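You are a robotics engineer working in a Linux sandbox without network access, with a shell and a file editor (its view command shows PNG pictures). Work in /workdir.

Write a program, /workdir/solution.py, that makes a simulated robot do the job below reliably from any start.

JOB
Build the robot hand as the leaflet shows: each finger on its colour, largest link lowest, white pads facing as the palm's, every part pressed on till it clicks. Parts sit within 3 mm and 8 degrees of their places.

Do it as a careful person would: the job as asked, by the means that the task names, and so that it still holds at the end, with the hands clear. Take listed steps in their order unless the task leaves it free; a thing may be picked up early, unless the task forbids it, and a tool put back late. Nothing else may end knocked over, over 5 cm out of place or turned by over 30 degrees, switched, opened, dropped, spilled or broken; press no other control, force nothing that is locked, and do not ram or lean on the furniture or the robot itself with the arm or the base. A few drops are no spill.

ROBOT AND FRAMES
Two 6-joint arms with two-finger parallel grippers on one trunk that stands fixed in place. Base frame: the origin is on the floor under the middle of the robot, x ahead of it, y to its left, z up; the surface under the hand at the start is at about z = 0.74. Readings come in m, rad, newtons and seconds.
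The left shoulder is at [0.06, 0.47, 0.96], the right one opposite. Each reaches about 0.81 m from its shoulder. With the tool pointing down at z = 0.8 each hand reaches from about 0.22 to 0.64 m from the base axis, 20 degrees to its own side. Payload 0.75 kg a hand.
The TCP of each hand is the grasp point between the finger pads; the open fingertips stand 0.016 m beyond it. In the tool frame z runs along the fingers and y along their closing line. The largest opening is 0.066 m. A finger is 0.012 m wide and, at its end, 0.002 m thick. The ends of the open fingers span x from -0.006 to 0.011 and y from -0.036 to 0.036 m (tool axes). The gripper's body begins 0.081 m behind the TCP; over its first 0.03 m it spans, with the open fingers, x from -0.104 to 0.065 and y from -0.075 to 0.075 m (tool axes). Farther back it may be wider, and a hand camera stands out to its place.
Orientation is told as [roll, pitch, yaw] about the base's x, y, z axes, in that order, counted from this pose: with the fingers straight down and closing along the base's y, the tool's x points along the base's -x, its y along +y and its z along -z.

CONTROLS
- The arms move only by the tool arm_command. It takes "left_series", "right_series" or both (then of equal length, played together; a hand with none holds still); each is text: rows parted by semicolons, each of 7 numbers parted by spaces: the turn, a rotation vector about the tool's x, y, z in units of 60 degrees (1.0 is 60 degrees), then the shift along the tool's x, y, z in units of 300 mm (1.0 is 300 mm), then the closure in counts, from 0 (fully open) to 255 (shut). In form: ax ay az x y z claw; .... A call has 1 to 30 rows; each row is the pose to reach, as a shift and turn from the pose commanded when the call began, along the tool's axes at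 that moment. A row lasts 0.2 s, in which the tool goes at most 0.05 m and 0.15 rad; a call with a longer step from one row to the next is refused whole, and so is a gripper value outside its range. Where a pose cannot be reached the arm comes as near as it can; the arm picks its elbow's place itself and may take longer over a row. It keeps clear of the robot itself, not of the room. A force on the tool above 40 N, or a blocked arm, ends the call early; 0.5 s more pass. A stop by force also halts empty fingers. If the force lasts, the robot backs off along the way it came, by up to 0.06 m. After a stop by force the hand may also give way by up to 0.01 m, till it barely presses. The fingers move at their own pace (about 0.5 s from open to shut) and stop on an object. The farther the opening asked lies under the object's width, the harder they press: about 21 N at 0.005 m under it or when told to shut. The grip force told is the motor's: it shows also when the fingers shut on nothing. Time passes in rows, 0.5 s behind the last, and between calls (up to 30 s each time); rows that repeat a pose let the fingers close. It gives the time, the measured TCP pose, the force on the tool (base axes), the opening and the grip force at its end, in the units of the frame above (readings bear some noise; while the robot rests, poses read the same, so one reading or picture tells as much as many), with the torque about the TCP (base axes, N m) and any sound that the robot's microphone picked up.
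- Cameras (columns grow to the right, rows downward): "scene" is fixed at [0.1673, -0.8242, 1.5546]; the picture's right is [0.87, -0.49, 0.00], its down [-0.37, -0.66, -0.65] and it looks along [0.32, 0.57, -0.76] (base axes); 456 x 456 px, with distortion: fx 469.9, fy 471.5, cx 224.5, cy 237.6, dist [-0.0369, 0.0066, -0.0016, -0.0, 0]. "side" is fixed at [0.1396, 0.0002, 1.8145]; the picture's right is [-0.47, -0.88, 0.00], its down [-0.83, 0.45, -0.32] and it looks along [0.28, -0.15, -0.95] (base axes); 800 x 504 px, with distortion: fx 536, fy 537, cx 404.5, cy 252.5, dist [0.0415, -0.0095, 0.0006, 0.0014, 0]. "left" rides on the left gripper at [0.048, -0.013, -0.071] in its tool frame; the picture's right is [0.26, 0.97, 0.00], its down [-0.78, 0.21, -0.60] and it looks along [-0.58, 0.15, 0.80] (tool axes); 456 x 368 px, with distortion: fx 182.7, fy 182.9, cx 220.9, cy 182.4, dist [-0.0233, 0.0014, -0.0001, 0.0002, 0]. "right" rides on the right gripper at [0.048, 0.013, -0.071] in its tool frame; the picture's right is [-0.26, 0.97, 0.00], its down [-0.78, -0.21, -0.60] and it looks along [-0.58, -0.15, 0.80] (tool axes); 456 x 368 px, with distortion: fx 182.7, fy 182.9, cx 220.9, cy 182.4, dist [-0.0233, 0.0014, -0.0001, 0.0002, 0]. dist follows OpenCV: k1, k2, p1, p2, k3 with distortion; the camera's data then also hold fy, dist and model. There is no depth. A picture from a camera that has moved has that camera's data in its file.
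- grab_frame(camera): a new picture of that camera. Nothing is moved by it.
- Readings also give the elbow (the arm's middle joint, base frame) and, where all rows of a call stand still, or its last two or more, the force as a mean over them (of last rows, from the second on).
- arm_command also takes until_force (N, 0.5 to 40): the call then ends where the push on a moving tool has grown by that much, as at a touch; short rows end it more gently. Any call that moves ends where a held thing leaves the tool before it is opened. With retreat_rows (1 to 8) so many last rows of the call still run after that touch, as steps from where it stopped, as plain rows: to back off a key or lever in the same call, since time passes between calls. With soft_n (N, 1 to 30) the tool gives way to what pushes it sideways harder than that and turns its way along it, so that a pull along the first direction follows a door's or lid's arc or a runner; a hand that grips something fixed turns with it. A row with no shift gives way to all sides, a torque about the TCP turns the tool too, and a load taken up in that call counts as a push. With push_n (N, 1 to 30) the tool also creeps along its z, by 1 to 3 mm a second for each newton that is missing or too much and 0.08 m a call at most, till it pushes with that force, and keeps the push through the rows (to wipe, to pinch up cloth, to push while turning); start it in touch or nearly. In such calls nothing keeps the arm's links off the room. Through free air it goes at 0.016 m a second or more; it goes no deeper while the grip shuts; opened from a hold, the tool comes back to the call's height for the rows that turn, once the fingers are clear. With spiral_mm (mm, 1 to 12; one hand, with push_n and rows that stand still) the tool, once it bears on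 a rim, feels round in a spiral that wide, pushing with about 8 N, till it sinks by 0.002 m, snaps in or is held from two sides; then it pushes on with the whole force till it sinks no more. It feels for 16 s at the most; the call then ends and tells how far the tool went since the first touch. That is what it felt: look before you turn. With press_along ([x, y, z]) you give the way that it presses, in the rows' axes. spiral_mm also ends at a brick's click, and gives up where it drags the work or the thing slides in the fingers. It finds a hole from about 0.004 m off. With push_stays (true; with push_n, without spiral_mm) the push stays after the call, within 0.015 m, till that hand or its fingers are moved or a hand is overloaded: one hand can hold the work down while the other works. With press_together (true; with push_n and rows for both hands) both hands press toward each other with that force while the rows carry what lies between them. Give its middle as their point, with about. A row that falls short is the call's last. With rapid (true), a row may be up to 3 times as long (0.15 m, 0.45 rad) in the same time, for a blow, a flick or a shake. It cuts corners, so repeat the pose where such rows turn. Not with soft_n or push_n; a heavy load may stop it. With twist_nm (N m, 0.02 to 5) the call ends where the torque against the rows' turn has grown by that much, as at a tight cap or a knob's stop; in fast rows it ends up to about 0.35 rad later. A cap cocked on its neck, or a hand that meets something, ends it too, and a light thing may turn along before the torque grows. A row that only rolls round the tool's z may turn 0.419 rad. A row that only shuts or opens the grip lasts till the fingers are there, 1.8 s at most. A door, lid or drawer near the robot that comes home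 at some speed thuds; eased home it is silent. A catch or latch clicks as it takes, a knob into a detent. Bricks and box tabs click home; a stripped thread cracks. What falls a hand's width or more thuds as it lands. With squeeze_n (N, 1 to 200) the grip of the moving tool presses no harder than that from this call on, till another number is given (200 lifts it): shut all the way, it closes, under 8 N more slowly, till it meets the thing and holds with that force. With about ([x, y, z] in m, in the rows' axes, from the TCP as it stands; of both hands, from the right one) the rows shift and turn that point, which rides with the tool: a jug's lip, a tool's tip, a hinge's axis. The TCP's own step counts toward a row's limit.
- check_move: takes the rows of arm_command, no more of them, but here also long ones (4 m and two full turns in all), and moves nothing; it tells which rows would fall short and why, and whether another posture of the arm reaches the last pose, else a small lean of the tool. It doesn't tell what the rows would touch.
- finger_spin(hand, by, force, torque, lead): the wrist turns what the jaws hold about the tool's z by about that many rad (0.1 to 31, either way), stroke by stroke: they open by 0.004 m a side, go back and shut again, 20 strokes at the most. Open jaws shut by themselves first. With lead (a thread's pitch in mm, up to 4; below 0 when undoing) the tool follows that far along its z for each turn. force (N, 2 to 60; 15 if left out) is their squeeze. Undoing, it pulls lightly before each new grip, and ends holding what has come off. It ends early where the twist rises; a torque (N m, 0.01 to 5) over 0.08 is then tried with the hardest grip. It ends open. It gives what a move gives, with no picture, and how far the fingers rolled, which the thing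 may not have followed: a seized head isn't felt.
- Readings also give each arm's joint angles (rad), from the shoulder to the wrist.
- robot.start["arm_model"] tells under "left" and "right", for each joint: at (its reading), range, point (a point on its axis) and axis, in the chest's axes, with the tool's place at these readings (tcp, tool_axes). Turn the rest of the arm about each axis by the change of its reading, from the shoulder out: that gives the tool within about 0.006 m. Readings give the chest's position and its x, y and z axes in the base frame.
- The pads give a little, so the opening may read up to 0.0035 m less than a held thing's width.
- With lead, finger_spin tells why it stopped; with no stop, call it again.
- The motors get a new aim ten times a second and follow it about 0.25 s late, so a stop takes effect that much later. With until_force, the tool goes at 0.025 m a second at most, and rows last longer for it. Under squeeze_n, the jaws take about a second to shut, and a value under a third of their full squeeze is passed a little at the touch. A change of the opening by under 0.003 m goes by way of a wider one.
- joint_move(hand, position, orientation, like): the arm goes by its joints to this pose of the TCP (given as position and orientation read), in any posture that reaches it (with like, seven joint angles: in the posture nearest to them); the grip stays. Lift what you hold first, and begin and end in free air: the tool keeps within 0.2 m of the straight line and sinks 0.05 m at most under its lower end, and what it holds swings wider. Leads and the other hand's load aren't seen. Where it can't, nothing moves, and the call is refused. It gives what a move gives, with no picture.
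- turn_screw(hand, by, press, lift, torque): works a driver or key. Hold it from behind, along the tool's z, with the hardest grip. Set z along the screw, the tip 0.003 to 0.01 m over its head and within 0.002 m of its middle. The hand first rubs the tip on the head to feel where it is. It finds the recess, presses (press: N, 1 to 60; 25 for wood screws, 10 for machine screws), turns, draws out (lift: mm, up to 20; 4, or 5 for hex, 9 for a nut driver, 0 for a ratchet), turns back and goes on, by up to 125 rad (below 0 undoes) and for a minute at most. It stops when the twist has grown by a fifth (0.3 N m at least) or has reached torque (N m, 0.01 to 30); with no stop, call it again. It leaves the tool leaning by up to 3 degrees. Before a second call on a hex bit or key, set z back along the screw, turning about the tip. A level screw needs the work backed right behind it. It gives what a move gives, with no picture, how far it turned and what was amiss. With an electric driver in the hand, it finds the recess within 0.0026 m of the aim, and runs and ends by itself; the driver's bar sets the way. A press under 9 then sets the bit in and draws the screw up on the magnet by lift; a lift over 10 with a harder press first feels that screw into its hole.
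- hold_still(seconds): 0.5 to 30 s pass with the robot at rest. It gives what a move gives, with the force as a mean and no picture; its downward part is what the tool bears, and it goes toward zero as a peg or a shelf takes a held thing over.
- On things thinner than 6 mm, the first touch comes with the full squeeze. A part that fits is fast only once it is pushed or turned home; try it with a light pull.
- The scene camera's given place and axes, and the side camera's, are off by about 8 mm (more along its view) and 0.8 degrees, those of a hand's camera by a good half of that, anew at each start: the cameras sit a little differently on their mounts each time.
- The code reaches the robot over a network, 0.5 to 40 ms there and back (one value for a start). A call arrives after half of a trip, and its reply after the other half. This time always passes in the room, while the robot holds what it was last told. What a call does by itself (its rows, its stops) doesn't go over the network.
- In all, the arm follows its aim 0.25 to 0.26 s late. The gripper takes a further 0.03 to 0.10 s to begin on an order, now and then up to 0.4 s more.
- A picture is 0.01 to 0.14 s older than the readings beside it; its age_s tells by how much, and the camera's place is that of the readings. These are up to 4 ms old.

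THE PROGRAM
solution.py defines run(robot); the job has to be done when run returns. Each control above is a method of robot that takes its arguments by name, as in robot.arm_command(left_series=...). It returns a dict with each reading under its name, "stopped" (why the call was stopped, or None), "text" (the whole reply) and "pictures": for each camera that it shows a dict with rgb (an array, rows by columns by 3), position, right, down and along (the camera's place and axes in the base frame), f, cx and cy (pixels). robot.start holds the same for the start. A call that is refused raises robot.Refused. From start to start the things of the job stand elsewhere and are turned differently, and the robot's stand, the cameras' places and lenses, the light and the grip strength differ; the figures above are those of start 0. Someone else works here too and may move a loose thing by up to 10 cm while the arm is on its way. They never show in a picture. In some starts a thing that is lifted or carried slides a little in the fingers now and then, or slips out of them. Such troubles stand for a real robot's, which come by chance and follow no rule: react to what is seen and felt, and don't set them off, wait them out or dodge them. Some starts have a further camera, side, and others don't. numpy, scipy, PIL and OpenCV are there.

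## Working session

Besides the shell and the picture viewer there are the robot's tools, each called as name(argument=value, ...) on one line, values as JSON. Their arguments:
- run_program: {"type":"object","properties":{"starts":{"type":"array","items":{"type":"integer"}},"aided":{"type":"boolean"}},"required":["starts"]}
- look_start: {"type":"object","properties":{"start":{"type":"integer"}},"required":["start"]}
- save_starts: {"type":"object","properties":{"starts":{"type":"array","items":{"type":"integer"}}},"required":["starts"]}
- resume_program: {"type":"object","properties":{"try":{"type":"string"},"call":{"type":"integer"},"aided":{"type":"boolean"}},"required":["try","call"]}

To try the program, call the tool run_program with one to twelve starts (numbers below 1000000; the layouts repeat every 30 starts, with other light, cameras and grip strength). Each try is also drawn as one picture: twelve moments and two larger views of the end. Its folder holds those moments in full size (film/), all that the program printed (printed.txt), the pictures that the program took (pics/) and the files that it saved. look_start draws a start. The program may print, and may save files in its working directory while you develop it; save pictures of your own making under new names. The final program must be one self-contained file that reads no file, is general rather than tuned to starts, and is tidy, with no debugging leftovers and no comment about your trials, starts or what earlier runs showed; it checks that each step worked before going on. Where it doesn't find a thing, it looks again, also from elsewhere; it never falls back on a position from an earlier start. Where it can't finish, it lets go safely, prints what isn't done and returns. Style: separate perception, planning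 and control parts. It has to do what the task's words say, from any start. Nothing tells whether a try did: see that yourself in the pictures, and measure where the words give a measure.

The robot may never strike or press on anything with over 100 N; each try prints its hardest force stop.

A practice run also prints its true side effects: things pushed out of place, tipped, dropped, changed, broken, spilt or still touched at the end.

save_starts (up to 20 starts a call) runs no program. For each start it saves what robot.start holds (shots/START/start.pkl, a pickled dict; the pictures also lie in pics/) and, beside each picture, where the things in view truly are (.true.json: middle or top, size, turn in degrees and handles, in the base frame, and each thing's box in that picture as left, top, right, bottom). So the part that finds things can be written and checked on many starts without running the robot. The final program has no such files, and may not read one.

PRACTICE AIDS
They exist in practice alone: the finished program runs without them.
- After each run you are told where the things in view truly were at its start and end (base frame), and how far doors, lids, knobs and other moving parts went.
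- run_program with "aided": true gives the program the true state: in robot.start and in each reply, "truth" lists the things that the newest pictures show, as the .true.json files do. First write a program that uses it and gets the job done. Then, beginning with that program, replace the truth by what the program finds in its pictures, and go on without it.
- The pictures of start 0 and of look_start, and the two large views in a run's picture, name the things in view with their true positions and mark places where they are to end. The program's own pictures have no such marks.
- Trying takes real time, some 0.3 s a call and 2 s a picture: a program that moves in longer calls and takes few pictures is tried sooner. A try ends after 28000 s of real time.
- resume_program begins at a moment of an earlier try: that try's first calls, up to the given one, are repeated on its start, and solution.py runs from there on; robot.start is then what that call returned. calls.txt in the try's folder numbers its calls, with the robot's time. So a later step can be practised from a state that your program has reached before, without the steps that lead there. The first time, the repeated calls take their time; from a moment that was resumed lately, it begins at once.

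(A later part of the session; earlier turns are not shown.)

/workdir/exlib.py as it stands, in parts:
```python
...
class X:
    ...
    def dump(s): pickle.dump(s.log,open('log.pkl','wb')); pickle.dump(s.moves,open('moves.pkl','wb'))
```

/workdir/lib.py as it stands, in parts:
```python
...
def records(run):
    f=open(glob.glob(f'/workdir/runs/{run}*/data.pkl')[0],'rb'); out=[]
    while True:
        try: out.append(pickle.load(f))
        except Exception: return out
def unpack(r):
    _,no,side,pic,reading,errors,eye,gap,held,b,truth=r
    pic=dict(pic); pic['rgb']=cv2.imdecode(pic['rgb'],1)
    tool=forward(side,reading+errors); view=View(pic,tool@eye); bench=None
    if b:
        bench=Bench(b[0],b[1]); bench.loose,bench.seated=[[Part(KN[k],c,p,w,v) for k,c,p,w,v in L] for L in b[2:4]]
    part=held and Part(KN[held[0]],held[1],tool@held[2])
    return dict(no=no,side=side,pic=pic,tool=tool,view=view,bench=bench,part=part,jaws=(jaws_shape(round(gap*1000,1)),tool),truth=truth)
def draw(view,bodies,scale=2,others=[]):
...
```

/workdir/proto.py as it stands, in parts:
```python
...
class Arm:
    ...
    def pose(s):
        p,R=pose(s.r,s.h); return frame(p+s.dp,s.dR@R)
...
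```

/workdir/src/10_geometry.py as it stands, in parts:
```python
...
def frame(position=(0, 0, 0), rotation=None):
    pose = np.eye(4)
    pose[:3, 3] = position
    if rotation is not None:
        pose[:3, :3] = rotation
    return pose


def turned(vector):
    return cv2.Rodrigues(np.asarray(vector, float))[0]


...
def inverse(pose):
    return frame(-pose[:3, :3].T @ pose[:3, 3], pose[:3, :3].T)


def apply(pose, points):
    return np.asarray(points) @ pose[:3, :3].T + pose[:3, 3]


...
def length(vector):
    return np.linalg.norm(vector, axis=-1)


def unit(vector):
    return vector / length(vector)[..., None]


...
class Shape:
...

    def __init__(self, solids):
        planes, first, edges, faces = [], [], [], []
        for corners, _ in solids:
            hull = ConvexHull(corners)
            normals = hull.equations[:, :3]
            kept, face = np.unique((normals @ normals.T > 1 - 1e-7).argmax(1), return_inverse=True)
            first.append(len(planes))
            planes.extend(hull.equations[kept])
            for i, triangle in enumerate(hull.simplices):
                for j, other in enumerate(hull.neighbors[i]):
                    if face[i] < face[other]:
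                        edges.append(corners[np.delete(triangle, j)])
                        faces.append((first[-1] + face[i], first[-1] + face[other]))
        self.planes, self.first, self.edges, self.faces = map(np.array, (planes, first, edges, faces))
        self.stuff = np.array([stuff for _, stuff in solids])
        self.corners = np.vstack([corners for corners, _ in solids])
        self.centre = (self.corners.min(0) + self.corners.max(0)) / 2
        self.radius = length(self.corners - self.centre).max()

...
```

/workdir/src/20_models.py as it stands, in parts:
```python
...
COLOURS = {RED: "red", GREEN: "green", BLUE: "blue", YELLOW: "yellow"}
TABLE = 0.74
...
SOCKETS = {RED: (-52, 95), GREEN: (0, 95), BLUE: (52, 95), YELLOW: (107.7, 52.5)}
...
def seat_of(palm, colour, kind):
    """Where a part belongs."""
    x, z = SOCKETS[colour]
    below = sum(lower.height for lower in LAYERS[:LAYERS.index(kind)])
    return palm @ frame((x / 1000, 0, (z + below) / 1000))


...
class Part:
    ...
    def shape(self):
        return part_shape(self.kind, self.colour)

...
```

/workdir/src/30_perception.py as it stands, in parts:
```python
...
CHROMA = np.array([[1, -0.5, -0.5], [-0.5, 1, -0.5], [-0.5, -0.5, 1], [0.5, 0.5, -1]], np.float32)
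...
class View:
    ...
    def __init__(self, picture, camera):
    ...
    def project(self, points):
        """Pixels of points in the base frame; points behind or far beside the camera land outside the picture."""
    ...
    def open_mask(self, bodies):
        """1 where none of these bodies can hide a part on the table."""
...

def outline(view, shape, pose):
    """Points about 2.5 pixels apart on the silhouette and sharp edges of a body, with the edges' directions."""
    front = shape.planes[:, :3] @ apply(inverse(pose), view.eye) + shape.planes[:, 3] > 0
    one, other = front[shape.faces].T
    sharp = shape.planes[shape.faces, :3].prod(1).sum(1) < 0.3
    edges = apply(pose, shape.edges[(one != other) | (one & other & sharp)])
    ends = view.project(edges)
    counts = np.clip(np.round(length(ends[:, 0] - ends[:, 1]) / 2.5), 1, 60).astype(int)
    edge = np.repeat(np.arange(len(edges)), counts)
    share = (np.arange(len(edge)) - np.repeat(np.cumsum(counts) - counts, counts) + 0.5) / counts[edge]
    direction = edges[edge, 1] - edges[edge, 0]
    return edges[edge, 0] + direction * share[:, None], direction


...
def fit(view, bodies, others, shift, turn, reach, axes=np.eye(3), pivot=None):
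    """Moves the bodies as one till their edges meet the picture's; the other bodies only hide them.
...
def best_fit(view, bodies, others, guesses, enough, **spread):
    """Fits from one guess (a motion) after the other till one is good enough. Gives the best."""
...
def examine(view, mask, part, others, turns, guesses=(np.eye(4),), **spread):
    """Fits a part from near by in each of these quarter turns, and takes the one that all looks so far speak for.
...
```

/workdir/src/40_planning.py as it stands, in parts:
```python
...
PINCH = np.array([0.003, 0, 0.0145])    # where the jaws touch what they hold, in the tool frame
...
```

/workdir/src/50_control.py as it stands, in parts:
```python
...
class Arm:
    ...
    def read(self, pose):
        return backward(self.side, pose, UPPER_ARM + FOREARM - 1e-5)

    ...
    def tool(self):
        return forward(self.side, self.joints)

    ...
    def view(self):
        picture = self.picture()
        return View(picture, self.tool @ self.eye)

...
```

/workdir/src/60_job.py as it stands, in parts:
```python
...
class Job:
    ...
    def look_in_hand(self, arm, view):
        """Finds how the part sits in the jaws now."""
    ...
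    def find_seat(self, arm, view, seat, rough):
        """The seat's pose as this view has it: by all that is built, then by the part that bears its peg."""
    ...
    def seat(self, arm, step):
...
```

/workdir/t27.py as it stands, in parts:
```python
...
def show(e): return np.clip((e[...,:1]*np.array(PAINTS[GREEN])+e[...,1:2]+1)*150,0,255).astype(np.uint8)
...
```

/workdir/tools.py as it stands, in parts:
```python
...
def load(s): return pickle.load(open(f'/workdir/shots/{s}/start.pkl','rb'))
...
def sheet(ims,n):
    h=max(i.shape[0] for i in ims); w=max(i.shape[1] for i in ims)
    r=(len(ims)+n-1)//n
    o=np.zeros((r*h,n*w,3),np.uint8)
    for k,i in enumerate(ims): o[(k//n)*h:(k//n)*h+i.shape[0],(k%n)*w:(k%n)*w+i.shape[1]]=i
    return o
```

```bash
cd /workdir; grep -vE "examine|heard" runs/016_start0/log.txt | sed -n '1,400p' | grep -n "yellow long" | head; grep -vE "examine|heard" runs/016_start0/log.txt | awk '/STEP yellow long/{f=1} f' | cut -c12-140 | head -24;  echo ...; grep -vE "examine|heard" runs/016_start0/log.txt | awk '/STEP yellow short/{f=1} f' | cut -c12-140 | head -30; grep -E "STEP|MISHAP" runs/016_start0/log.txt | cut -c12-130 | sed -n '9,24p'
```

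```text
4: 198 138.5 c58 p24 BENCH survey leaflet (array([ 646.7, -351.5]), 2) yellow knuckle [450.  54.] w16; blue long link [ 570. -107.] w8; blue short link [364.  82.] w7; green short link [552.  79.] w10; fingertip [372.  35.] w11; fingertip [547. -18.] w7; red knuckle [ 316. -108.] w10; green knuckle [509. 211.] w10; yellow short link [260. -79.] w11; green long link [ 267. -246.] w9; fingertip [ 250. -126.] w3; blue knuckle [ 490. -327.] w7; red long link [ 407. -373.] w9; yellow long link [ 497. -521.] w12; red short link [ 317. -479.] w13; fingertip [ 330. -566.] w11
45: 340 293.7 c152 p34 BENCH knuckle leaflet (array([ 646.7, -351.5]), 2) blue long link [ 570. -107.] w8; blue short link [362.  81.] w8; green short link [554.  82.] w17; fingertip [371.  35.] w21; fingertip [543. -15.] w13; yellow short link [260. -79.] w11; green long link [ 267. -246.] w9; fingertip [ 246. -127.] w21; red long link [ 404. -370.] w24; yellow long link [ 497. -521.] w12; red short link [ 317. -479.] w13; fingertip [ 330. -566.] w11; fingertip [785. 204.] w2
46: 348 300.1 c154 p35 STEP yellow long link right final cost -0.5 face 0 tilt -0 h 21 [ 497.9 -519.3  761.7] upright [   0.  -116.9  -67.  -126.3]
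c154 p35 STEP yellow long link right final cost -0.5 face 0 tilt -0 h 21 [ 497.9 -519.3  761.7] upright [   0.  -116.9  -67.  -12
c157 p35    grip [ 0.4  0.4 -0.2] [ 0.1 -0.2  0.1] F [0.5 0.6 1.8]
c161 p36 in hand [-0.7 -0.5  0.9] [ 0.1 -0.4  0. ]
c161 p36 assembly 0.73 [-1.5 -1.  -0.4] [ 0.2 -0.4 -0.2]
c161 p36 support 0.81 [-1.2  0.1 -0.3] [-0.2 -0.7 -0.1]
c163 p36    above [-0.8  0.6 15.2] [ 0.3  0.1 -0.1] F [ 0.  -0.7  1.2]
c164 p36    on peg [1.4 0.2 7.9] [ 0.  -0.6 -0.1] F [0.1 0.1 9.5]
c165 p36    press 7 False [2.2 1.  7.6] [ 0.2 -0.8 -0.1] F [-2.7 -1.6 13.6]
c168 p37 in hand [ 0.1  0.1 -0.1] [-0.1 -0.   0.1]
c168 p37 assembly 0.93 [-1.1 -1.  -0.7] [ 0.4 -0.5  0.1]
c168 p37 support 0.83 [ 0.2 -0.4 -0.3] [0.5 0.3 0.1]
c170 p37    above [-0.6 -0.6 15.2] [-0.1  0.3 -0.1] F [-0.3  0.8  2. ]
c171 p37    on peg [ 0.4 -0.6  4.9] [-0.1  0.2  0.2] F [-1.2 -0.9  4.6]
c172 p37    press 7 False [ 0.1 -1.   2.2] [ 0.1 -0.1  0.2] F [ 1.4 -0.3 10.3]
c173 p37    press 11 False [ 0.3 -1.1  1.5] [ 0.1 -0.1  0.4] F [-2.  -1.3 11.8]
c174 p37    press 15 True [-0.6 -1.8 -2.6] [-0.1  0.2  0.1] F [ 2.7  3.6 14.5]
c175 p37    flatten [-0.5 -1.3 -2.8] [0.1 0.3 0.2] F [-3.2 -3.8 12.4]
c180 p38 STEP blue long link right final cost 0.1 face 90 tilt -15 h 21 [ 570.6 -106.6  762.5] upright [   0.  -302.9 -156.9 -273
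c183 p38    grip [-1.2 -1.3 -0.2] [-0.  -0.1 -0.1] F [0.9 1.4 1.6]
c187 p39 in hand [-0.2 -0.2 -0.2] [-0.1  0.5 -0.1]
c187 p39 assembly 0.70 [-0.7 -0.6 -0.1] [0.4 0.4 0.4]
c187 p39 support 0.94 [-0.2 -0.3 -0.1] [ 0.5 -0.8 -0.6]
c189 p39    above [ 0.   0.4 16.3] [ 0.4 -0.3  0.1] F [-0.1  0.7  1.1]
c190 p39    on peg [ 1.3 -0.2  6.1] [ 0.  -0.3 -0.3] F [-1.5  1.3  4.7]
...
c236 p44 STEP yellow short link right final cost -0.5 face 0 tilt -0 h 14 [256.6 -78.5 756.9] upright [  0.  -34.8 -12.  -55. ]
c239 p44    grip [ 0.9 -0.7  0.2] [-0.2  0.1 -0. ] F [-0.7 -0.5  2.1]
c243 p45 in hand [-2.1 -0.4  3.8] [ 0.2 -0.5  0.4]
c243 p45 assembly 0.75 [-1.7 -0.1  1.7] [ 0.1 -0.2 -0.2]
c243 p45 support 0.72 [ 0.8  0.3 -0.2] [-0.3 -0.  -0. ]
c245 p45    above [-0.4  0.5 14.8] [-0.1  0.2  0.2] F [0.2 0.7 1.3]
c246 p45    on peg [0.8 0.2 5.1] [ 0.6  0.1 -0.3] F [ 0.8  0.2 11. ]
c247 p45    press 7 False [3.8 0.9 5.4] [ 0.7 -0.8 -0.3] F [0.1 1.  9.9]
c248 p45    press 11 False [4.6 1.7 5. ] [ 1.  -1.  -0.4] F [-0.9 -1.5 14.9]
c249 p45    press 15 False [4.7 1.7 4.9] [ 1.1 -1.2 -0.3] F [-3.  -0.3 16. ]
c250 p45    press 19 False [3.3 2.5 4.3] [ 1.1 -1.3 -0.1] F [-0.7 -0.5 23.9]
c251 p45    press 23 False [1.4 4.2 2.1] [ 1.3 -1.3  0.4] F [-0.6 -0.1 19.6]
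c252 p45    press 27 False [-1.7  5.5 -5.9] [ 1.1 -0.8  0.5] F [ 3.   3.6 21.1]
c255 p46 in hand [ 1.2 -0.5  0.3] [ 0.3  0.1 -0.3]
c255 p46 assembly 0.86 [-2.5 -0.6 -0.7] [ 0.1 -0.5 -0.4]
c255 p46 support 0.71 [-0.1 -1.  -0.3] [ 0.2  0.1 -0. ]
c257 p46    above [ 0.6 -0.7 15.9] [-0.2  0.1  0.3] F [0.3 0.8 1.2]
c258 p46    on peg [1.9 1.2 7.6] [ 0.3 -0.3 -0.1] F [1.  1.9 7.5]
c259 p46    press 7 False [2.8 4.2 7. ] [ 0.8 -0.7 -0.2] F [ 0.7 -0.6 12.8]
c260 p46    press 11 False [3.8 6.9 5.1] [ 1.4 -1.1 -0. ] F [0.7 1.2 6.5]
c261 p46    press 15 False [2.9 8.9 2.7] [ 1.5 -1.4 -0. ] F [ 2.8  2.6 16.7]
c262 p46    press 19 False [ 0.3 12.6 -4.1] [ 1.1 -1.   0.7] F [ 0.2  0.4 13.5]
c263 p46    press 23 False [ 0.4 13.3 -5.3] [ 1.4 -1.1  0.8] F [ 2.3  2.3 21.5]
c264 p46    press 27 False [ 0.4 14.6 -6.1] [ 1.6 -1.2  0.7] F [ 2.2  1.  23.4]
c267 p47 in hand [-0.2  0.2  0.6] [-0.  -0.2  0.2]
c267 p47 assembly 0.89 [-2.2 -0.5 -0.9] [ 0.2 -0.4 -0.3]
c269 p47    above [-0.3 -0.8 16. ] [-0.  -0.1  0.2] F [ 0.3 -0.1  1.6]
c270 p47    on peg [ 1.4 -0.3  6.2] [ 0.1 -0.  -0.3] F [-0.5  0.2  7.1]
c271 p47    press 7 False [2.9 0.7 5.8] [ 0.4 -0.3 -0.4] F [-0.6 -0.2 12.9]
c272 p47    press 11 False [3.4 1.1 5.8] [ 0.4 -0.5 -0.3] F [-0.8 -1.2 13.1]
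c217 p42 STEP red long link right final cost -0.3 face 90 tilt -0 h 21 [ 404.  -370.6  762.5] upright [   0.  -188.1 -1
c236 p44 STEP yellow short link right final cost -0.5 face 0 tilt -0 h 14 [256.6 -78.5 756.9] upright [  0.  -34.8 -12.
c289 p48 MISHAP the part does not click on
c300 p50 STEP yellow short link right final cost -0.4 face -180 tilt -0 h 14 [251.5 -85.6 756.8] upright [  0.  -66.8 -
c333 p54 MISHAP the part does not click on
c344 p56 STEP yellow short link right final cost -0.3 face 0 tilt 15 h 14 [251.5 -82.1 757.4] upright [  0.  -96.3 -21.
c382 p60 MISHAP the part does not click on
c393 p62 STEP yellow short link right final cost -0.2 face 0 tilt -0 h 19 [252.  -83.9 756.9] upright [   0.  -121.9  -
c440 p66 MISHAP the part does not click on
c451 p68 STEP yellow short link right final cost -0.2 face -90 tilt -0 h 14 [251.  -80.1 758.2] upright [   0.  -145.2 
c484 p72 MISHAP the part does not click on
c495 p74 STEP yellow short link right final cost -0.0 face -180 tilt -15 h 14 [251.7 -80.8 755.8] upright [   0.  -184.
c533 p78 MISHAP the part does not click on
c544 p80 STEP yellow short link right final cost -0.0 face -180 tilt -0 h 19 [252.8 -78.2 756.6] upright [   0.  -221.6
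c578 p84 MISHAP the part does not click on
c589 p86 STEP yellow short link right final cost -0.0 face -90 tilt -0 h 19 [252.1 -76.7 758.4] upright [   0.  -242.5 
```

```bash
cd /workdir; for s in 1 2 3; do grep -E "STEP|in hand" runs/016_start$s/log.txt | grep -A1 -E "STEP.*(short|fingertip)" | grep -v "^--" | cut -c12-95 | paste - - | awk '{$1="";$2=""; print}' | sed -E 's/cost [-0-9.]+//; s/\[[^]]*c[0-9]+ p/ p/' | cut -c1-130; done
cat > t37.py <<'E'
from lib import *
import sys
np.set_printoptions(precision=1,suppress=True,linewidth=200)
R=records(sys.argv[1]); ims=[]
for r in R:
    if r[0]!='pic' or not r[8] or r[1] not in map(int,sys.argv[2:]): continue
    d=unpack(r); part,view,tool=d['part'],d['view'],d['tool']
    before=part.pose.copy()
    guesses = [frame(0.005 * way) for way in (0 * Z, -Z, tool[:3, 0], -tool[:3, 0])]
    share = examine(view, view.open_mask([d['jaws']]), part, [d['jaws']], [0], guesses, reach=6, axes=tool[:3, :3], shift=(0.003, 0.0007, 0.003), turn=(0.02, 0.04, 0.02), pivot=apply(tool, PINCH))
    print(r[1],share,1000*(inverse(tool)@(part.pose-before))[:3,3])
    u,v=(view.project(part.centre)*5).astype(int)
    ims.append(np.vstack([draw(view,[(part.shape,p),d['jaws']],5)[v-230:v+230,u-230:u+230] for p in (before,part.pose)]))
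cv2.imwrite('/tmp/s.png',np.hstack(ims))
E
OMP_NUM_THREADS=1 python t37.py 016_start0 45 51 57
```

```text
  STEP yellow short link right relay  face -90 tilt -30 h 19  p20 in hand [-1.1 -0.2 0.4] [-0.4 -0.2 0.1]
  STEP yellow short link right final  face -180 tilt -0 h 14  p43 in hand [-0.7 -0.1 0.9] [-0. -0.1 -0.1]
  STEP blue short link right final  face 0 tilt 15 h 14  p45 in hand [ 0.3 -0.2 -1.1] [-0. 0.1 -0.1]
  STEP green short link left final  face -180 tilt 42 h 14  p47 in hand [-0.7 0.4 0.8] [-0.5 -0.1 0.5]
  STEP red short link right final  face 0 tilt 30 h 14  p50 in hand [-0. -0.1 -0.1] [ 0.3 -0.2 0.8]
  STEP fingertip right final  face -180 tilt -0 h 12  p53 in hand [ 0.1 0. -0.8] [ 0. 0.5 -0. ]
  STEP fingertip right final  face -180 tilt 42 h 16  p55 in hand [-0.1 0. -0.5] [-0. -0.1 -0. ]
  STEP fingertip left final  face -180 tilt 42 h 16  p58 in hand [ 0.8 0.1 -0.4] [0. 0.1 0. ]
  STEP yellow short link left relay  face 90 tilt -15 h 14  p53 in hand [ 1.4 0.6 -1.4] [ 0. -0.3 0.1]
  STEP yellow short link right final  face -180 tilt -15 h 14  p55 in hand [-0.1 -0.1 1.1] [-0. -0.3 -0.5]
  STEP green short link right final  face 0 tilt 30 h 14  p57 in hand [-0.9 0.2 0.6] [-0.1 -0.2 0. ]
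  STEP red short link right relay  face -180 tilt -0 h 14  p59 in hand [-0.5 -0.1 2.2] [-0. -0.4 0.5]
  STEP red short link left final  face 0 tilt -30 h 14  p61 in hand [ 2.7 0.2 -4.9] [0.5 0.2 0.1]
  STEP red short link left final  face -180 tilt 30 h 14  p67 in hand [ 2.9 0.3 -1.7] [-0. -0.1 0.2]
  STEP red short link left final  face 0 tilt -30 h 19  p73 in hand [ 1.3 0.4 -5.6] [0.1 0.7 0.3]
  STEP red short link left final  face -180 tilt 30 h 19  p79 in hand [ 3.1 0.3 -1.9] [-0.2 0.1 0.4]
  STEP yellow short link left relay  face 0 tilt -0 h 14  p45 in hand [-0.2 0.2 -1.8] [-0.7 -0.2 -0.4]
  STEP yellow short link right final  face -180 tilt -15 h 14  p47 in hand [-1. -0. 0.7] [-0.1 0.1 -0.4]
  STEP blue short link right final  face -180 tilt -42 h 14  p49 in hand [-2. 0.2 0.2] [-0.5 0.1 0.4]
  STEP green short link left final  face -90 tilt 42 h 14  p52 in hand [ 0.6 0.1 -1.4] [-0.1 0. 0. ]
  STEP red short link right final  face 0 tilt 42 h 14  p55 in hand [-0.6 -0.2 1.7] [-0.3 0.3 0.1]
  STEP fingertip right final  face 90 tilt -15 h 12  p57 in hand [-1. -0.1 0.3] [-0.2 -0.1 0.1]
  STEP fingertip left final  face 0 tilt -42 h 16 [621.8 235.2 755.6] c408 p59 in hand [-2.5 0.2 -3.3] [-0.2 -0.3 0.1]
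  STEP fingertip right relay  face -180 tilt 42 h 16  p61 in hand [-0.4 -0.2 1. ] [0.1 0.3 0.1]
  STEP fingertip right final  face 90 tilt -30 h 16  p63 in hand [-1.4 -0.1 -0.4] [-0.1 -0.2 0.1]
45 0.7847208273387015 [-2.1 -0.4  3.8]
51 0.7686519219810942 [-1.8  0.2  2.1]
57 0.7204351558581875 [-0.9  0.3  2.7]
```

View /tmp/s.png

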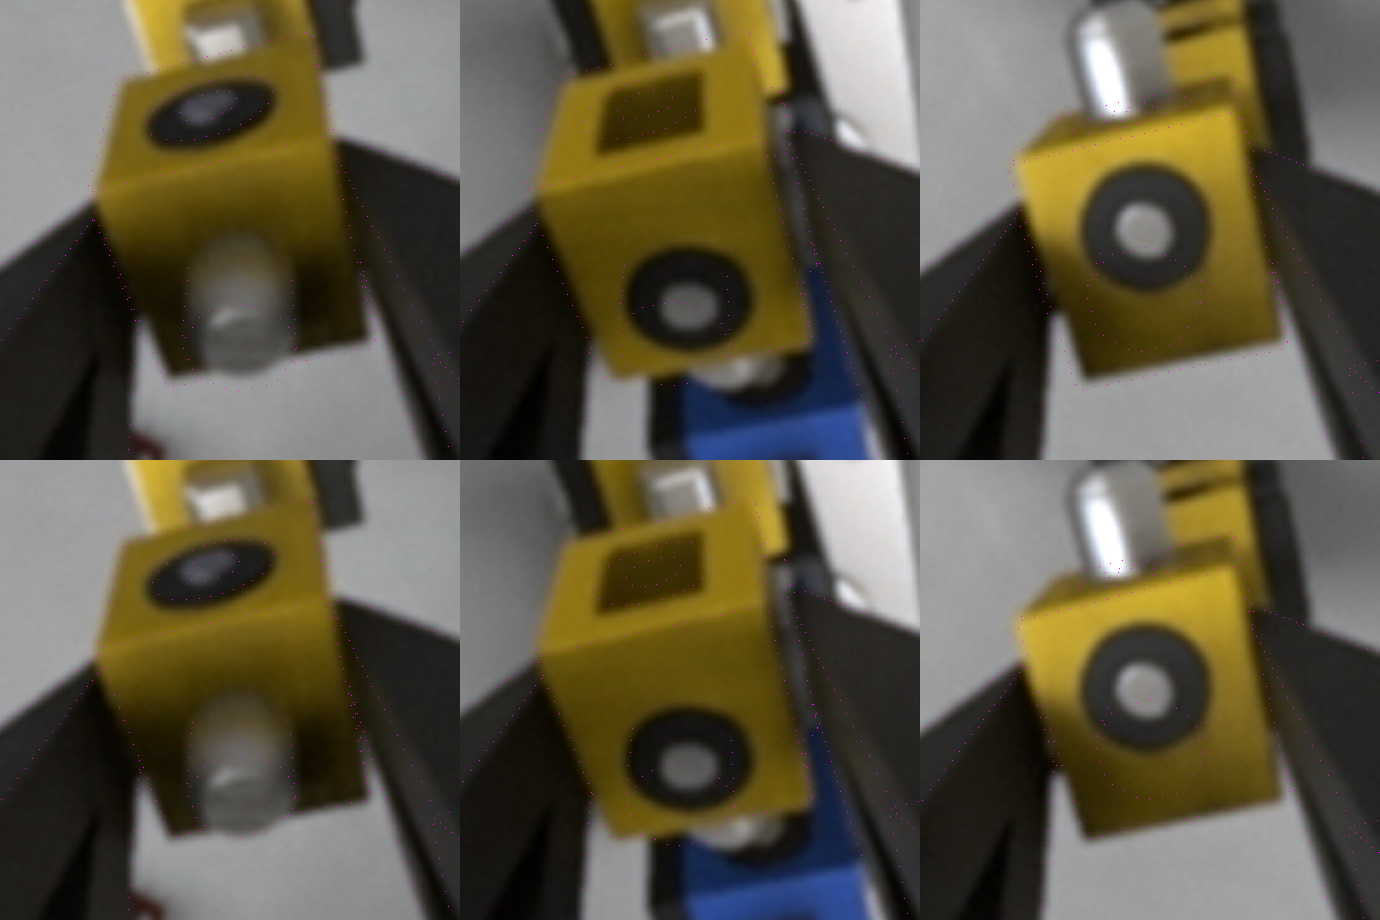

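```bash
cd /workdir; cat > t38.py <<'E'
# collect seat views with truth -> /tmp/seatviews.pkl
from lib import *
import sys
out=[]
for run in sys.argv[1:]:
  last=None
  for r in records(run):
    if r[0]!='pic': continue
    first=last is None or not last[8]; last=r
    if not r[8] or not first: continue
    d=unpack(r); part,bench=d['part'],d['bench']
    colour=min(SOCKETS,key=lambda c:length((seat_of(bench.palm,c,part.kind)-part.pose)[:2,3])); seat=seat_of(bench.palm,colour,part.kind)
    if length((seat-part.pose)[:2,3])>0.02 or not d['truth']: continue
    t=[t for t in d['truth'] if t['name']==str(part) and length(np.array(t['centre'])-part.centre)<0.02]
    if not t or t[0]['tilt']>15: continue
    out.append((run,r,colour,t[0]))
pickle.dump(out,open('/workdir/seatviews.pkl','wb')); print(len(out))
E
OMP_NUM_THREADS=1 python t38.py 011 016_start0 016_start1 016_start2 016_start3
cat > t39.py <<'E'
from lib import *
import sys
np.set_printoptions(precision=1,suppress=True,linewidth=200)
class A: pass
res=collections.defaultdict(list)
for run,r,colour,t in pickle.load(open('seatviews.pkl','rb')):
    d=unpack(r); part,bench,view,tool=d['part'],d['bench'],d['view'],d['tool']; seat=seat_of(bench.palm,colour,part.kind)
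    arm=A(); arm.tool,arm.part,arm.held,arm.jaws=tool,part,inverse(tool)@part.pose,d['jaws']
    job=Job.__new__(Job); job.bench=bench; prior=part.centre
    share=job.look_in_hand(arm,view); arm.bodies=[arm.jaws,part.body]
    est=job.find_seat(arm,view,seat,False)
    tp=frame((round((bench.palm[0,3]-0.025)/0.05)*0.05+0.025,round((bench.palm[1,3]+0.01)/0.05)*0.05-0.01,TABLE),turned(-Z*np.pi/2))
    ts=seat_of(tp,colour,part.kind)[:3,3]
    true=np.array(t['centre'])-ts; e0=prior-est[:3,3]-true; e1=part.centre-est[:3,3]-true
    ray=unit(part.centre-view.eye)
    res[part.kind.name].append((e0,e1,e0@ray,e1@ray))
    if len(sys.argv)>1 and sys.argv[1] in part.kind.name: print(run,r[1],r[2],str(part),'%.2f'%share,'prior',1000*e0,'fit',1000*e1,'along ray %.1f %.1f'%(1000*e0@ray,1000*e1@ray))
for k,v in res.items():
    for i,n in enumerate(('prior','fit')):
        e=1000*np.array([x[i] for x in v]); a=1000*np.array([x[2+i] for x in v]); print(k,n,len(v),'lateral rms %.2f max %.1f  z mean %.1f sd %.1f  ray mean %.1f sd %.1f'%(np.sqrt((e[:,:2]**2).sum(1).mean()),length(e[:,:2]).max(),e[:,2].mean(),e[:,2].std(),a.mean(),a.std()))
E
OMP_NUM_THREADS=1 python t39.py short
```

```text
67
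011 65 right yellow short link 0.82 prior [ 0.7 -0.1 -0.4] fit [ 0.4 -1.5 -3.9] along ray 0.3 4.1
011 67 right blue short link 0.79 prior [ 1.6 -0.1 -0. ] fit [ 1.6  1.1 -1.4] along ray 0.2 2.0
011 75 right red short link 0.85 prior [-0.3  1.4  0.3] fit [ 0.1  3.3 -2.8] along ray 0.4 4.1
016_start0 45 right yellow short link 0.78 prior [-0.3 -0.8 -1.2] fit [-0.6 -2.8 -5.1] along ray 1.5 5.8
016_start1 43 right yellow short link 0.75 prior [ 0.5  1.1 -0.9] fit [ 0.6  1.7 -1.8] along ray 1.4 2.5
016_start1 45 right blue short link 0.39 prior [-0.8  1.5 -1.5] fit [-1.   1.4 -0.4] along ray 1.3 0.2
016_start1 47 left green short link 0.78 prior [-0.7  0.3 -0. ] fit [-1.1  0.3 -1.1] along ray 0.0 1.1
016_start1 50 right red short link 0.92 prior [-0.2 -0.1 -0.1] fit [-0.1 -0.1 -0. ] along ray 0.1 0.0
016_start2 55 right yellow short link 0.84 prior [-0.6  1.7  1.3] fit [-0.5  1.9  0.3] along ray 0.1 1.0
016_start2 57 right green short link 0.98 prior [-0.5  0.8  0.4] fit [-0.4  0.4 -0.6] along ray -0.3 0.7
016_start2 61 left red short link 0.83 prior [ 0.6 -6.7 -3.4] fit [ 1.  -2.  -0.5] along ray 7.5 2.1
016_start2 67 left red short link 0.90 prior [ 1.7  2.5 -4.4] fit [ 1.3  0.9 -1.5] along ray 4.1 1.3
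016_start2 73 left red short link 0.74 prior [-5.7 -3.7 -5.2] fit [-5.3  0.  -1. ] along ray 4.9 -0.3
016_start2 79 left red short link 0.86 prior [ 1.3  2.7 -4.4] fit [ 1.   1.  -1.2] along ray 4.0 1.0
016_start3 47 right yellow short link 0.84 prior [0.1 1.8 0.3] fit [ 0.2  2.9 -0.1] along ray 1.1 2.2
016_start3 49 right blue short link 0.58 prior [0.  1.5 0.6] fit [0.  3.2 1.9] along ray 1.3 2.5
016_start3 52 left green short link 0.78 prior [-0.3 -0.8 -1.2] fit [-0.8 -0.9  0.2] along ray 1.3 -0.2
016_start3 55 right red short link 0.92 prior [ 0.2 -0.1 -0. ] fit [-0.   0.5 -1.7] along ray -0.0 1.8
knuckle prior 22 lateral rms 2.66 max 10.2  z mean -1.0 sd 1.4  ray mean 1.5 sd 2.4
knuckle fit 22 lateral rms 2.03 max 6.4  z mean -1.0 sd 0.7  ray mean 1.6 sd 1.2
long link prior 21 lateral rms 1.43 max 2.5  z mean -0.6 sd 1.0  ray mean 0.7 sd 1.1
long link fit 21 lateral rms 1.37 max 2.3  z mean -1.2 sd 0.8  ray mean 1.4 sd 0.9
short link prior 18 lateral rms 2.69 max 6.8  z mean -1.1 sd 1.9  ray mean 1.6 sd 2.1
short link fit 18 lateral rms 2.29 max 5.3  z mean -1.1 sd 1.6  ray mean 1.8 sd 1.6
fingertip prior 6 lateral rms 1.28 max 2.2  z mean -1.4 sd 1.0  ray mean 1.3 sd 0.7
fingertip fit 6 lateral rms 1.62 max 3.3  z mean -0.3 sd 0.7  ray mean 1.0 sd 1.1
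```

```bash
cd /workdir; python - <<'E'
p='src/10_geometry.py'; s=open(p).read()
s=s.replace('''    def __init__(self, solids):
        planes, first, edges, faces = [], [], [], []
        for corners, _ in solids:
''','''    def __init__(self, solids):
        planes, first, edges, faces = [], [], [], []
        for corners, _ in solids:
''')
open(p,'w').write(s)
p='src/30_perception.py'; s=open(p).read()
s=s.replace('''    edges = apply(pose, shape.edges[(one != other) | (one & other & sharp)])
''','''    painted = np.isin(shape.stuff[np.searchsorted(shape.first, shape.faces[:, 0], "right") - 1], list(COLOURS))
    rounding = ROUNDING * painted[:, None] * shape.planes[shape.faces, :3].sum(1)
    edges = apply(pose, (shape.edges - rounding[:, None])[(one != other) | (one & other & sharp)])
''').replace('''def outline(view''','''ROUNDING = 0.0      # by how much the painted parts' edges lie inside both their faces


def outline(view''')
open(p,'w').write(s)
E
cat > t39.py <<'E'
import lib
from lib import *
import sys
np.set_printoptions(precision=1,suppress=True,linewidth=200)
SV=pickle.load(open('seatviews.pkl','rb')); DD=[unpack(x[1]) for x in SV]
def trial(label,proc,show=None):
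  res=collections.defaultdict(list)
  for (run,r,colour,t),d in zip(SV,DD):
    part,bench,view,tool=d['part'],d['bench'],d['view'],d['tool']; seat=seat_of(bench.palm,colour,part.kind)
    centre,est=proc(view,bench,part,tool,d['jaws'],seat)
    tp=frame((round((bench.palm[0,3]-0.025)/0.05)*0.05+0.025,round((bench.palm[1,3]+0.01)/0.05)*0.05-0.01,TABLE),turned(-Z*np.pi/2))
    true=np.array(t['centre'])-seat_of(tp,colour,part.kind)[:3,3]; e=centre-est-true
    ray=unit(part.centre-view.eye); res[part.kind.name].append((e,e@ray))
    if show and (show in part.kind.name or length(e[:2])>0.002): print(run,r[1],r[2],str(part),1000*e,'ray %.1f'%(1000*e@ray))
  print(label,' | '.join('%s lat med %.2f 90%% %.1f ray %.1f+-%.1f'%(k[:5],1000*np.median([length(x[0][:2]) for x in v]),1000*np.percentile([length(x[0][:2]) for x in v],90),1000*np.median([x[1] for x in v]),1000*np.std([x[1] for x in v])) for k,v in res.items()))
def make(background=True,shift=(0.003,0.0007,0.003),support=True):
  def proc(view,bench,part,tool,jaws,seat):
    hand=[jaws,part.body]
    off,share=best_fit(view,bench.assembly,hand,[frame(0.007*w) for w in (0*Z,X,-X,Y,-Y)],0.65,shift=0.005,turn=0.012,reach=9,pivot=seat[:3,3])
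    bodies=[(s,off@p) for s,p in bench.assembly]
    guesses = [frame(0.005 * way) for way in (0 * Z, -Z, tool[:3, 0], -tool[:3, 0])]
    m,sh=best_fit(view,[part.body],[jaws]+(bodies if background else []),guesses,0.7,reach=6,axes=tool[:3,:3],shift=shift,turn=(0.02,0.04,0.02),pivot=apply(tool,PINCH))
    below = [i for i, p in enumerate(bench.seated, 1) if length((p.pose - seat)[:2, 3]) < 0.02]
    if below and support:
        lean,share=fit(view,[bodies.pop(below[-1])],[jaws,(part.shape,m@part.pose)]+bodies,shift=(0.003,0.003,0.001),turn=(0.025,0.025,0.015),reach=6,pivot=seat[:3,3])
        if share>0.5: off=lean@off
    return apply(m,part.centre),apply(off,seat[:3,3])
  return proc
if __name__=='__main__':
  trial('old   ',make(False)); trial('backgr',make())
  for r in (0.00015,0.0003):
    lib.ROUNDING=r; trial('r%.2f '%(r*1000),make())
E
OMP_NUM_THREADS=1 python t39.py
```

```text
old    knuck lat med 1.43 90% 2.5 ray 1.5+-1.2 | long  lat med 1.29 90% 2.0 ray 1.6+-0.9 | short lat med 1.78 90% 3.2 ray 1.6+-1.6 | finge lat med 1.16 90% 2.4 ray 0.7+-1.8
backgr knuck lat med 1.40 90% 2.4 ray 1.4+-1.2 | long  lat med 1.21 90% 2.1 ray 1.9+-0.9 | short lat med 1.73 90% 3.3 ray 1.4+-1.4 | finge lat med 1.20 90% 2.6 ray 0.8+-1.8
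r0.15  knuck lat med 1.50 90% 2.7 ray 1.8+-2.2 | long  lat med 1.29 90% 2.4 ray 1.9+-2.0 | short lat med 1.69 90% 6.4 ray 0.9+-3.0 | finge lat med 1.49 90% 2.4 ray 0.9+-1.8
r0.30  knuck lat med 2.24 90% 3.2 ray 2.1+-3.8 | long  lat med 1.22 90% 2.4 ray 2.1+-1.8 | short lat med 1.17 90% 6.0 ray 0.5+-3.6 | finge lat med 1.20 90% 1.9 ray 0.8+-2.1
```

```bash
cd /workdir; python - <<'E'
p='src/30_perception.py'; s=open(p).read()
a=s.index("    painted = np.isin"); b=s.index("    ends = view.project(edges)")
s=s[:a]+"    edges = apply(pose, shape.edges[(one != other) | (one & other & sharp)])\n"+s[b:]
s=s.replace("ROUNDING = 0.0      # by how much the painted parts' edges lie inside both their faces\n\n\n","")
open(p,'w').write(s)
E
cat > t40.py <<'E'
from t39 import *
proc=make(); by=collections.defaultdict(list)
for (run,r,colour,t),d in zip(SV,DD):
    part,bench,view,tool=d['part'],d['bench'],d['view'],d['tool']; seat=seat_of(bench.palm,colour,part.kind)
    centre,est=proc(view,bench,part,tool,d['jaws'],seat)
    tp=frame((round((bench.palm[0,3]-0.025)/0.05)*0.05+0.025,round((bench.palm[1,3]+0.01)/0.05)*0.05-0.01,TABLE),turned(-Z*np.pi/2))
    true=np.array(t['centre'])-seat_of(tp,colour,part.kind)[:3,3]; e=centre-est-true
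    ray=unit(part.centre-view.eye); side=unit(np.cross(ray,tool[:3,0])); up=np.cross(side,ray)
    by[run,r[2]].append('%s%d[%.1f %.1f %.1f]'%(part.kind.name[0],r[1],1000*e@side,1000*e@up,1000*e@ray))
for k,v in by.items(): print(k,' '.join(v))
E
OMP_NUM_THREADS=1 python t40.py
```

```text
('011', 'right') k23[0.9 0.6 2.1] k28[-1.6 -0.5 3.4] k35[0.7 -0.5 1.9] k38[-0.2 0.1 2.0] k44[1.3 -0.6 0.7] l49[1.3 0.9 2.1] l55[-0.5 -1.1 2.3] l57[0.6 0.1 2.2] l61[1.0 1.0 1.0] l63[0.6 0.0 2.2] s65[1.0 0.6 4.1] s67[-1.3 0.2 1.3] s75[0.5 -1.3 4.0]
('016_start0', 'right') k26[1.5 -0.2 2.2] k28[0.2 -0.5 0.4] k32[1.1 -0.3 1.4] k34[-0.2 -0.2 2.0] l36[1.6 0.2 2.2] l39[1.4 -0.5 1.4] l41[1.4 -0.3 0.8] l43[-0.3 0.5 2.7] s45[0.4 0.3 5.3]
('016_start1', 'right') k27[-0.4 -0.6 1.5] k29[-0.3 -0.0 1.2] k33[-1.0 1.5 0.6] l35[0.2 0.8 0.7] l37[-0.8 0.9 0.5] l39[0.4 -0.6 2.5] l41[0.2 0.9 1.9] s43[-0.3 -0.7 2.6] s45[-0.8 1.6 0.2] s50[-0.1 0.1 1.0] f53[-0.7 0.0 1.0] f55[-0.1 0.3 0.2]
('016_start1', 'left') k31[0.9 0.5 1.1] s47[0.9 -0.6 0.9] f58[-0.3 -0.7 -2.4]
('016_start2', 'right') k29[0.1 0.4 3.1] k31[-0.2 0.4 0.4] k43[0.1 0.6 0.1] l45[0.2 -1.3 2.0] l47[0.0 0.0 3.2] l49[-0.1 -0.0 0.2] l51[-1.1 -0.8 0.8] s55[0.5 -1.6 1.1] s57[-0.3 0.4 0.8]
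('016_start2', 'left') k33[-0.4 -3.5 5.4] k39[0.5 0.1 0.4] s61[0.8 -0.5 2.1] s67[-1.4 -1.0 1.5] s73[-5.4 0.5 0.2] s79[-1.0 -1.3 0.8]
('016_start3', 'right') k24[0.1 -1.0 1.9] k26[0.2 -0.3 0.6] k30[0.1 0.6 0.3] k32[-1.4 0.6 1.4] l35[-0.1 -0.9 1.2] l39[0.2 0.3 0.3] l41[0.2 -0.4 0.2] l43[-0.1 0.4 2.0] s47[-0.0 -1.9 2.3] s49[0.2 -1.6 3.0] s55[0.1 0.2 1.8] f57[0.2 -1.3 3.8] f63[0.7 -0.4 1.4]
('016_start3', 'left') s52[1.0 -0.6 0.0] f59[-0.4 -0.8 0.5]
```

```bash
cd /workdir; grep -n "ROUNDING\|painted" src/*.py; cat > t41.py <<'E'
from t39 import *
base=[[s.copy() for s in d['view'].signals] for d in DD]
for g in (1.5,2.2):
    for d in DD:
        im=d['view'].image**g; ch=im@CHROMA.T
        d['view'].signals=[im.mean(2)]+[np.ascontiguousarray(ch[...,i]) for i in range(4)]
    trial('gamma %.1f'%g,make())
E
OMP_NUM_THREADS=1 python t41.py
for s in 1 2 3; do grep -E "on peg|press" runs/016_start$s/log.txt | sed -E 's/.*(on peg|press [0-9]+) ?(True|False)? \[ *([-0-9.]+) +([-0-9.]+) +([-0-9.]+) *\].*F \[ *([-0-9.]+) +([-0-9.]+) +([-0-9.]+) *\]/\1 \2 \5\/\8/' | tr '\n' ' ' | sed -E 's/on peg/\n/g; s/press [0-9]+ //g; s/False //g; s/True /!/g' | tr '\n' '|'; echo; done
```

```text
gamma 1.5 knuck lat med 1.24 90% 2.2 ray 1.2+-0.8 | long  lat med 1.06 90% 2.0 ray 0.9+-1.0 | short lat med 1.33 90% 2.2 ray 1.4+-1.5 | finge lat med 1.25 90% 2.2 ray 0.7+-1.4
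gamma 2.2 knuck lat med 1.05 90% 1.8 ray 1.3+-0.9 | long  lat med 1.19 90% 2.0 ray 0.9+-1.5 | short lat med 1.41 90% 3.0 ray 1.0+-1.9 | finge lat med 1.11 90% 2.0 ray -0.5+-1.0
|  6.2/3.7 3.1/8. !-1.2/11.6 |  4.4/3.5 1.4/9.7 1./11.1 !-2.7/14.9 |  9./1.7 3./10.7 !-0.7/11.8 |  7.2/3.9 3.2/10.1 2.8/10.8 !-0.9/17.6 |  6.2/3.8 2.9/9.5 1.6/12.7 !-2.2/16.5 |  5.2/6.3 4.9/7. 1.4/9.5 !-0.8/15.5 |  7.6/1.1 6.4/3.9 4.4/9.2 !-0.8/14.6 |  6.1/2.9 2.5/8.3 !-2.3/11.7 |  5.8/3.6 2.8/6.4 !-2.9/13.8 |  6.6/4.9 4.8/6.7 !-0.5/13.6 |  10./7.9 9.8/11.2 |  9.2/0.4 7.2/3.4 0.8/9.7 !-1.2/13.9 |  7.9/1. 7.8/4. |  6.6/5.7 5.1/6.4 !-0.2/13.2 |  5.9/4.7 3.9/8.6 !-1.1/13.6 |  6.9/4.8 4.3/8.1 !-0.7/13.7 |  8.2/5. 6./7.5 !0.6/12. 
|  8.6/4.3 4.4/5.2 1.3/11.9 !-2./13.6 |  5.6/5.1 3.5/6.9 !-1.6/11.6 |  9.2/5.4 8./9.7 |  13.4/11.5 13.5/6.4 |  13.6/11. 13.8/5.4 |  13.4/11.6 13.5/4.5 |  9.6/7.3 9.1/8.6 |  10.7/7.2 8.5/8.3 |  9.9/8.3 !5.8/9.1 |  5.3/6.5 3.8/6.5 !0.2/13.2 |  6.8/3.4 2.3/10.6 2.1/10.2 !-2.3/18.8 |  4.7/7.6 3.9/8.5 3.5/12.1 !-0.4/15. |  6./3. 2.2/9.9 !-0.4/9.8 |  7.4/3.7 2.9/11.3 !-1.1/10.2 |  6.6/5.1 4.6/7. !-1.1/10.3 |  7.9/2.7 3.4/9.2 !-1.2/7.7 |  13.6/3.8 13.8/2.7 |  14.3/12.9 14.7/5.4 |  14.2/13. 14.4/7.7 |  13.2/12.7 13.6/5.3 |  14.9/13.5 15.2/4.4 |  16./13.5 16./7.5 |  16.1/14.4 16.5/3.7 |  16.3/15.8 16.6/2.8 |  13.7/4.8 13.5/5.3 |  11.6/9.9 11.4/7.1 |  14.3/12.2 14.2/7.6 |  10./8.8 9.9/7.9 |  15.4/13.8 15.7/5.5 |  16.9/13.8 16.6/6. |  15.8/12.1 16./10.3 |  15.9/12.7 16./6.6 
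|  5.4/2.7 1.6/10.2 1.1/11.7 !-3./15. |  7.1/3.6 3.2/9.7 !-0.1/10. |  3.7/9.2 3.8/3.8 !-0.4/11.4 |  9./6.7 9.1/7. |  6.2/3.3 2.4/9.6 0.2/9. !-1.8/15.6 |  6.4/3.9 3.2/11. !-1.2/8. |  7.9/2.2 5.9/5.7 3.9/10.5 !0.9/10. |  6.4/5.3 !1./10. |  5.9/3.2 2.7/8.8 !-2.2/11. |  6.8/5.1 4.7/9.8 1.5/8.9 !-0.9/18.2 |  8.5/4.4 6.4/8.6 !1.4/13.1 |  11.5/2.4 10.9/2.4 |  5.9/6.9 5.5/6.7 !1.2/10.2 |  7.4/1.2 6./3.3 3./10.4 !-1.5/14.6 |  6.2/3.1 2.6/8.8 1.4/12.6 !-3.1/12.8 |  7.9/5.8 6.2/11.1 6.2/11. !1.5/15.9 |  7./5.2 4.1/7.6 !-0.1/12.6 
```

```bash
cd /workdir; grep -vE "examine|heard|press|grip" runs/016_start2/log.txt | awk '/c1[0-9][0-9] p33|p33 /{f=1} f' | cut -c12-125 | head -14; echo ...;  grep -E "STEP|MISHAP|reply|gone" runs/016_start2/log.txt | grep -v heard | cut -c12-150 | sed -n '5,9p;17,40p'; grep -vE "examine|heard" runs/016_start2/log.txt | grep -E " p(60|61) " | cut -c12-125
```

```text
c127 p33 in hand [ 1.7 -0.1 -5.7] [ 0.5  1.  -0. ]
c127 p33 assembly 0.68 [-0.4 -0.9 -0.4] [ 0.2  0.2 -0.5]
c131 p33    above [-0.6  0.4 13.9] [0.1 0.3 0.2] F [0.6 0.6 0.8]
c132 p33    on peg [-0.7 -1.3  9.2] [-0.4  0.2  0.1] F [0.  0.3 5.4]
c136 p34 in hand [ 0.1 -0.1 -0.2] [0.3 0.1 0.1]
c136 p34 assembly 0.98 [-0.6 -5.7  1. ] [-0.5  0.1 -0.5]
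c140 p34    above [-0.3  0.8 15.4] [ 0.2 -0.  -0.1] F [ 5.7 -5.4 -1.1]
c141 p34    on peg [ 0.6 -2.7 13.4] [-1.1 -0.1  0.2] F [ 0.1  1.4 11.5]
c145 p35 in hand [ 0.1 -0.  -0.1] [0.  0.1 0. ]
c145 p35 assembly 0.95 [-0.7 -6.   0.5] [-0.4  0.2 -0.5]
c151 p35    above [ 0.2  0.4 14.4] [ 0.3 -0.  -0.2] F [ 0.7 -0.3  0.8]
c152 p35    on peg [ 2.  -2.5 13.6] [-1.2 -0.1  0.8] F [ 1.9 -1.1 11. ]
c156 p36 in hand [ 0.2 -0.1 -0.3] [0.1 0.8 0. ]
c156 p36 assembly 0.98 [-0.6 -5.5  0.8] [-0.5  0.1 -0.5]
...
c80 p28 gone fingertip [0.6 0.1 0.8] 13.72
c80 p28 STEP yellow knuckle right final cost 0.8 face -180 tilt -30 h 27 [409.9 111.5 766.2] upright [   0.  -365.3 -200.  -265.8]
c101 p30 STEP blue knuckle right final cost -0.0 face 90 tilt -15 h 27 [ 373.8 -249.   767.8] upright [   0.  -390.8 -161.8 -447. ]
c120 p32 STEP green knuckle left final cost 1.2 face 0 tilt -30 h 27 [489.6 160.5 766.2] upright [   0.  -634.1 -315.8 -660.6]
c165 p36 MISHAP the part does not click on
c327 p54 STEP yellow short link right final cost -0.3 face -180 tilt -15 h 14 [313.3 -37.7 757. ] upright [   0.  -179.1  -88.4 -116.6]
c345 p56 STEP green short link right final cost 1.3 face 0 tilt 30 h 14 [382.  -98.8 756.9] upright [   0.  -135.6  -78.9 -106.2]
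c364 p58 STEP red short link right relay cost 3.6 face -180 tilt -0 h 14 [ 567.5 -307.6  757.3] upright [  0.  -80.3 -74.8 -55.7]
c379 p60 STEP red short link left final cost 0.6 face 0 tilt -30 h 14 [ 310.9 -129.9  757.1] upright [   0.  -107.5  -73.4  -97.4]
c420 p64 MISHAP the part does not click on
c431 p66 STEP red short link left final cost 0.7 face -180 tilt 30 h 14 [ 314.3 -131.4  757.3] upright [   0.  -135.6  -72.9 -122.6]
c470 p70 MISHAP the part does not click on
c481 p72 STEP red short link left final cost 0.9 face 0 tilt -30 h 19 [ 317.4 -139.3  756.9] upright [   0.  -157.7  -67.  -159.2]
c524 p76 MISHAP the part does not click on
c535 p78 STEP red short link left final cost 1.1 face -180 tilt 30 h 19 [ 318.8 -139.3  757.2] upright [   0.  -180.2  -65.5 -179.4]
c580 p82 MISHAP the part does not click on
 c586 p83   reply ['stopped in row 1 (left hand): the held thing left the tool; the commanded pose is now the measured one']
ishap(reply["stopped"])
c379 p60 STEP red short link left final cost 0.6 face 0 tilt -30 h 14 [ 310.9 -129.9  757.1] upright [   0.  -107.
c382 p60    grip [-0.8  1.3 -1.9] [ 0.2 -0.  -0.2] F [1.2 0.1 1.4]
c386 p61 in hand [ 2.7  0.2 -4.9] [0.5 0.2 0.1]
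c386 p61 assembly 0.83 [-1.2 -4.8 -0.1] [-0.6 -0.  -0.3]
c386 p61 support 0.86 [ 0.  0. -0.] [0.3 0.  0.1]
c388 p61    above [ 1.1  0.4 14.3] [-0.1  0.2 -0.3] F [-0.1 -0.7  1.3]
c389 p61    on peg [ 0.8 -0.  13.6] [-0.8 -1.   0.4] F [ 5.1 -2.7  3.8]
c390 p61    press 7 False [ 3.   1.3 13.8] [-0.8 -1.1  0.6] F [-2.8 -0.2  2.7]
```

```bash
cd /workdir; cat > show.py <<'E'
# show.py RUN pic... : pictures with the believed bodies drawn in
from lib import *
import sys, tools
ims=[]; want=list(map(int,sys.argv[2:]))
for r in records(sys.argv[1]):
    if r[0]=='pic' and r[1] in want:
        d=unpack(r); b=d['bench']
        bodies=(b.assembly+[p.body for p in b.loose] if b else [])+([d['part'].body] if d['part'] else [])
        im=draw(d['view'],bodies,1.4,[d['jaws']]); cv2.putText(im,'%d %s'%(r[1],r[2]),(5,20),0,0.7,(0,255,255),2); ims.append(im)
cv2.imwrite('/tmp/s.png',tools.sheet(ims,2))
E
OMP_NUM_THREADS=1 python show.py 016_start2 33 34 61 62
```

```text
(no output)
```

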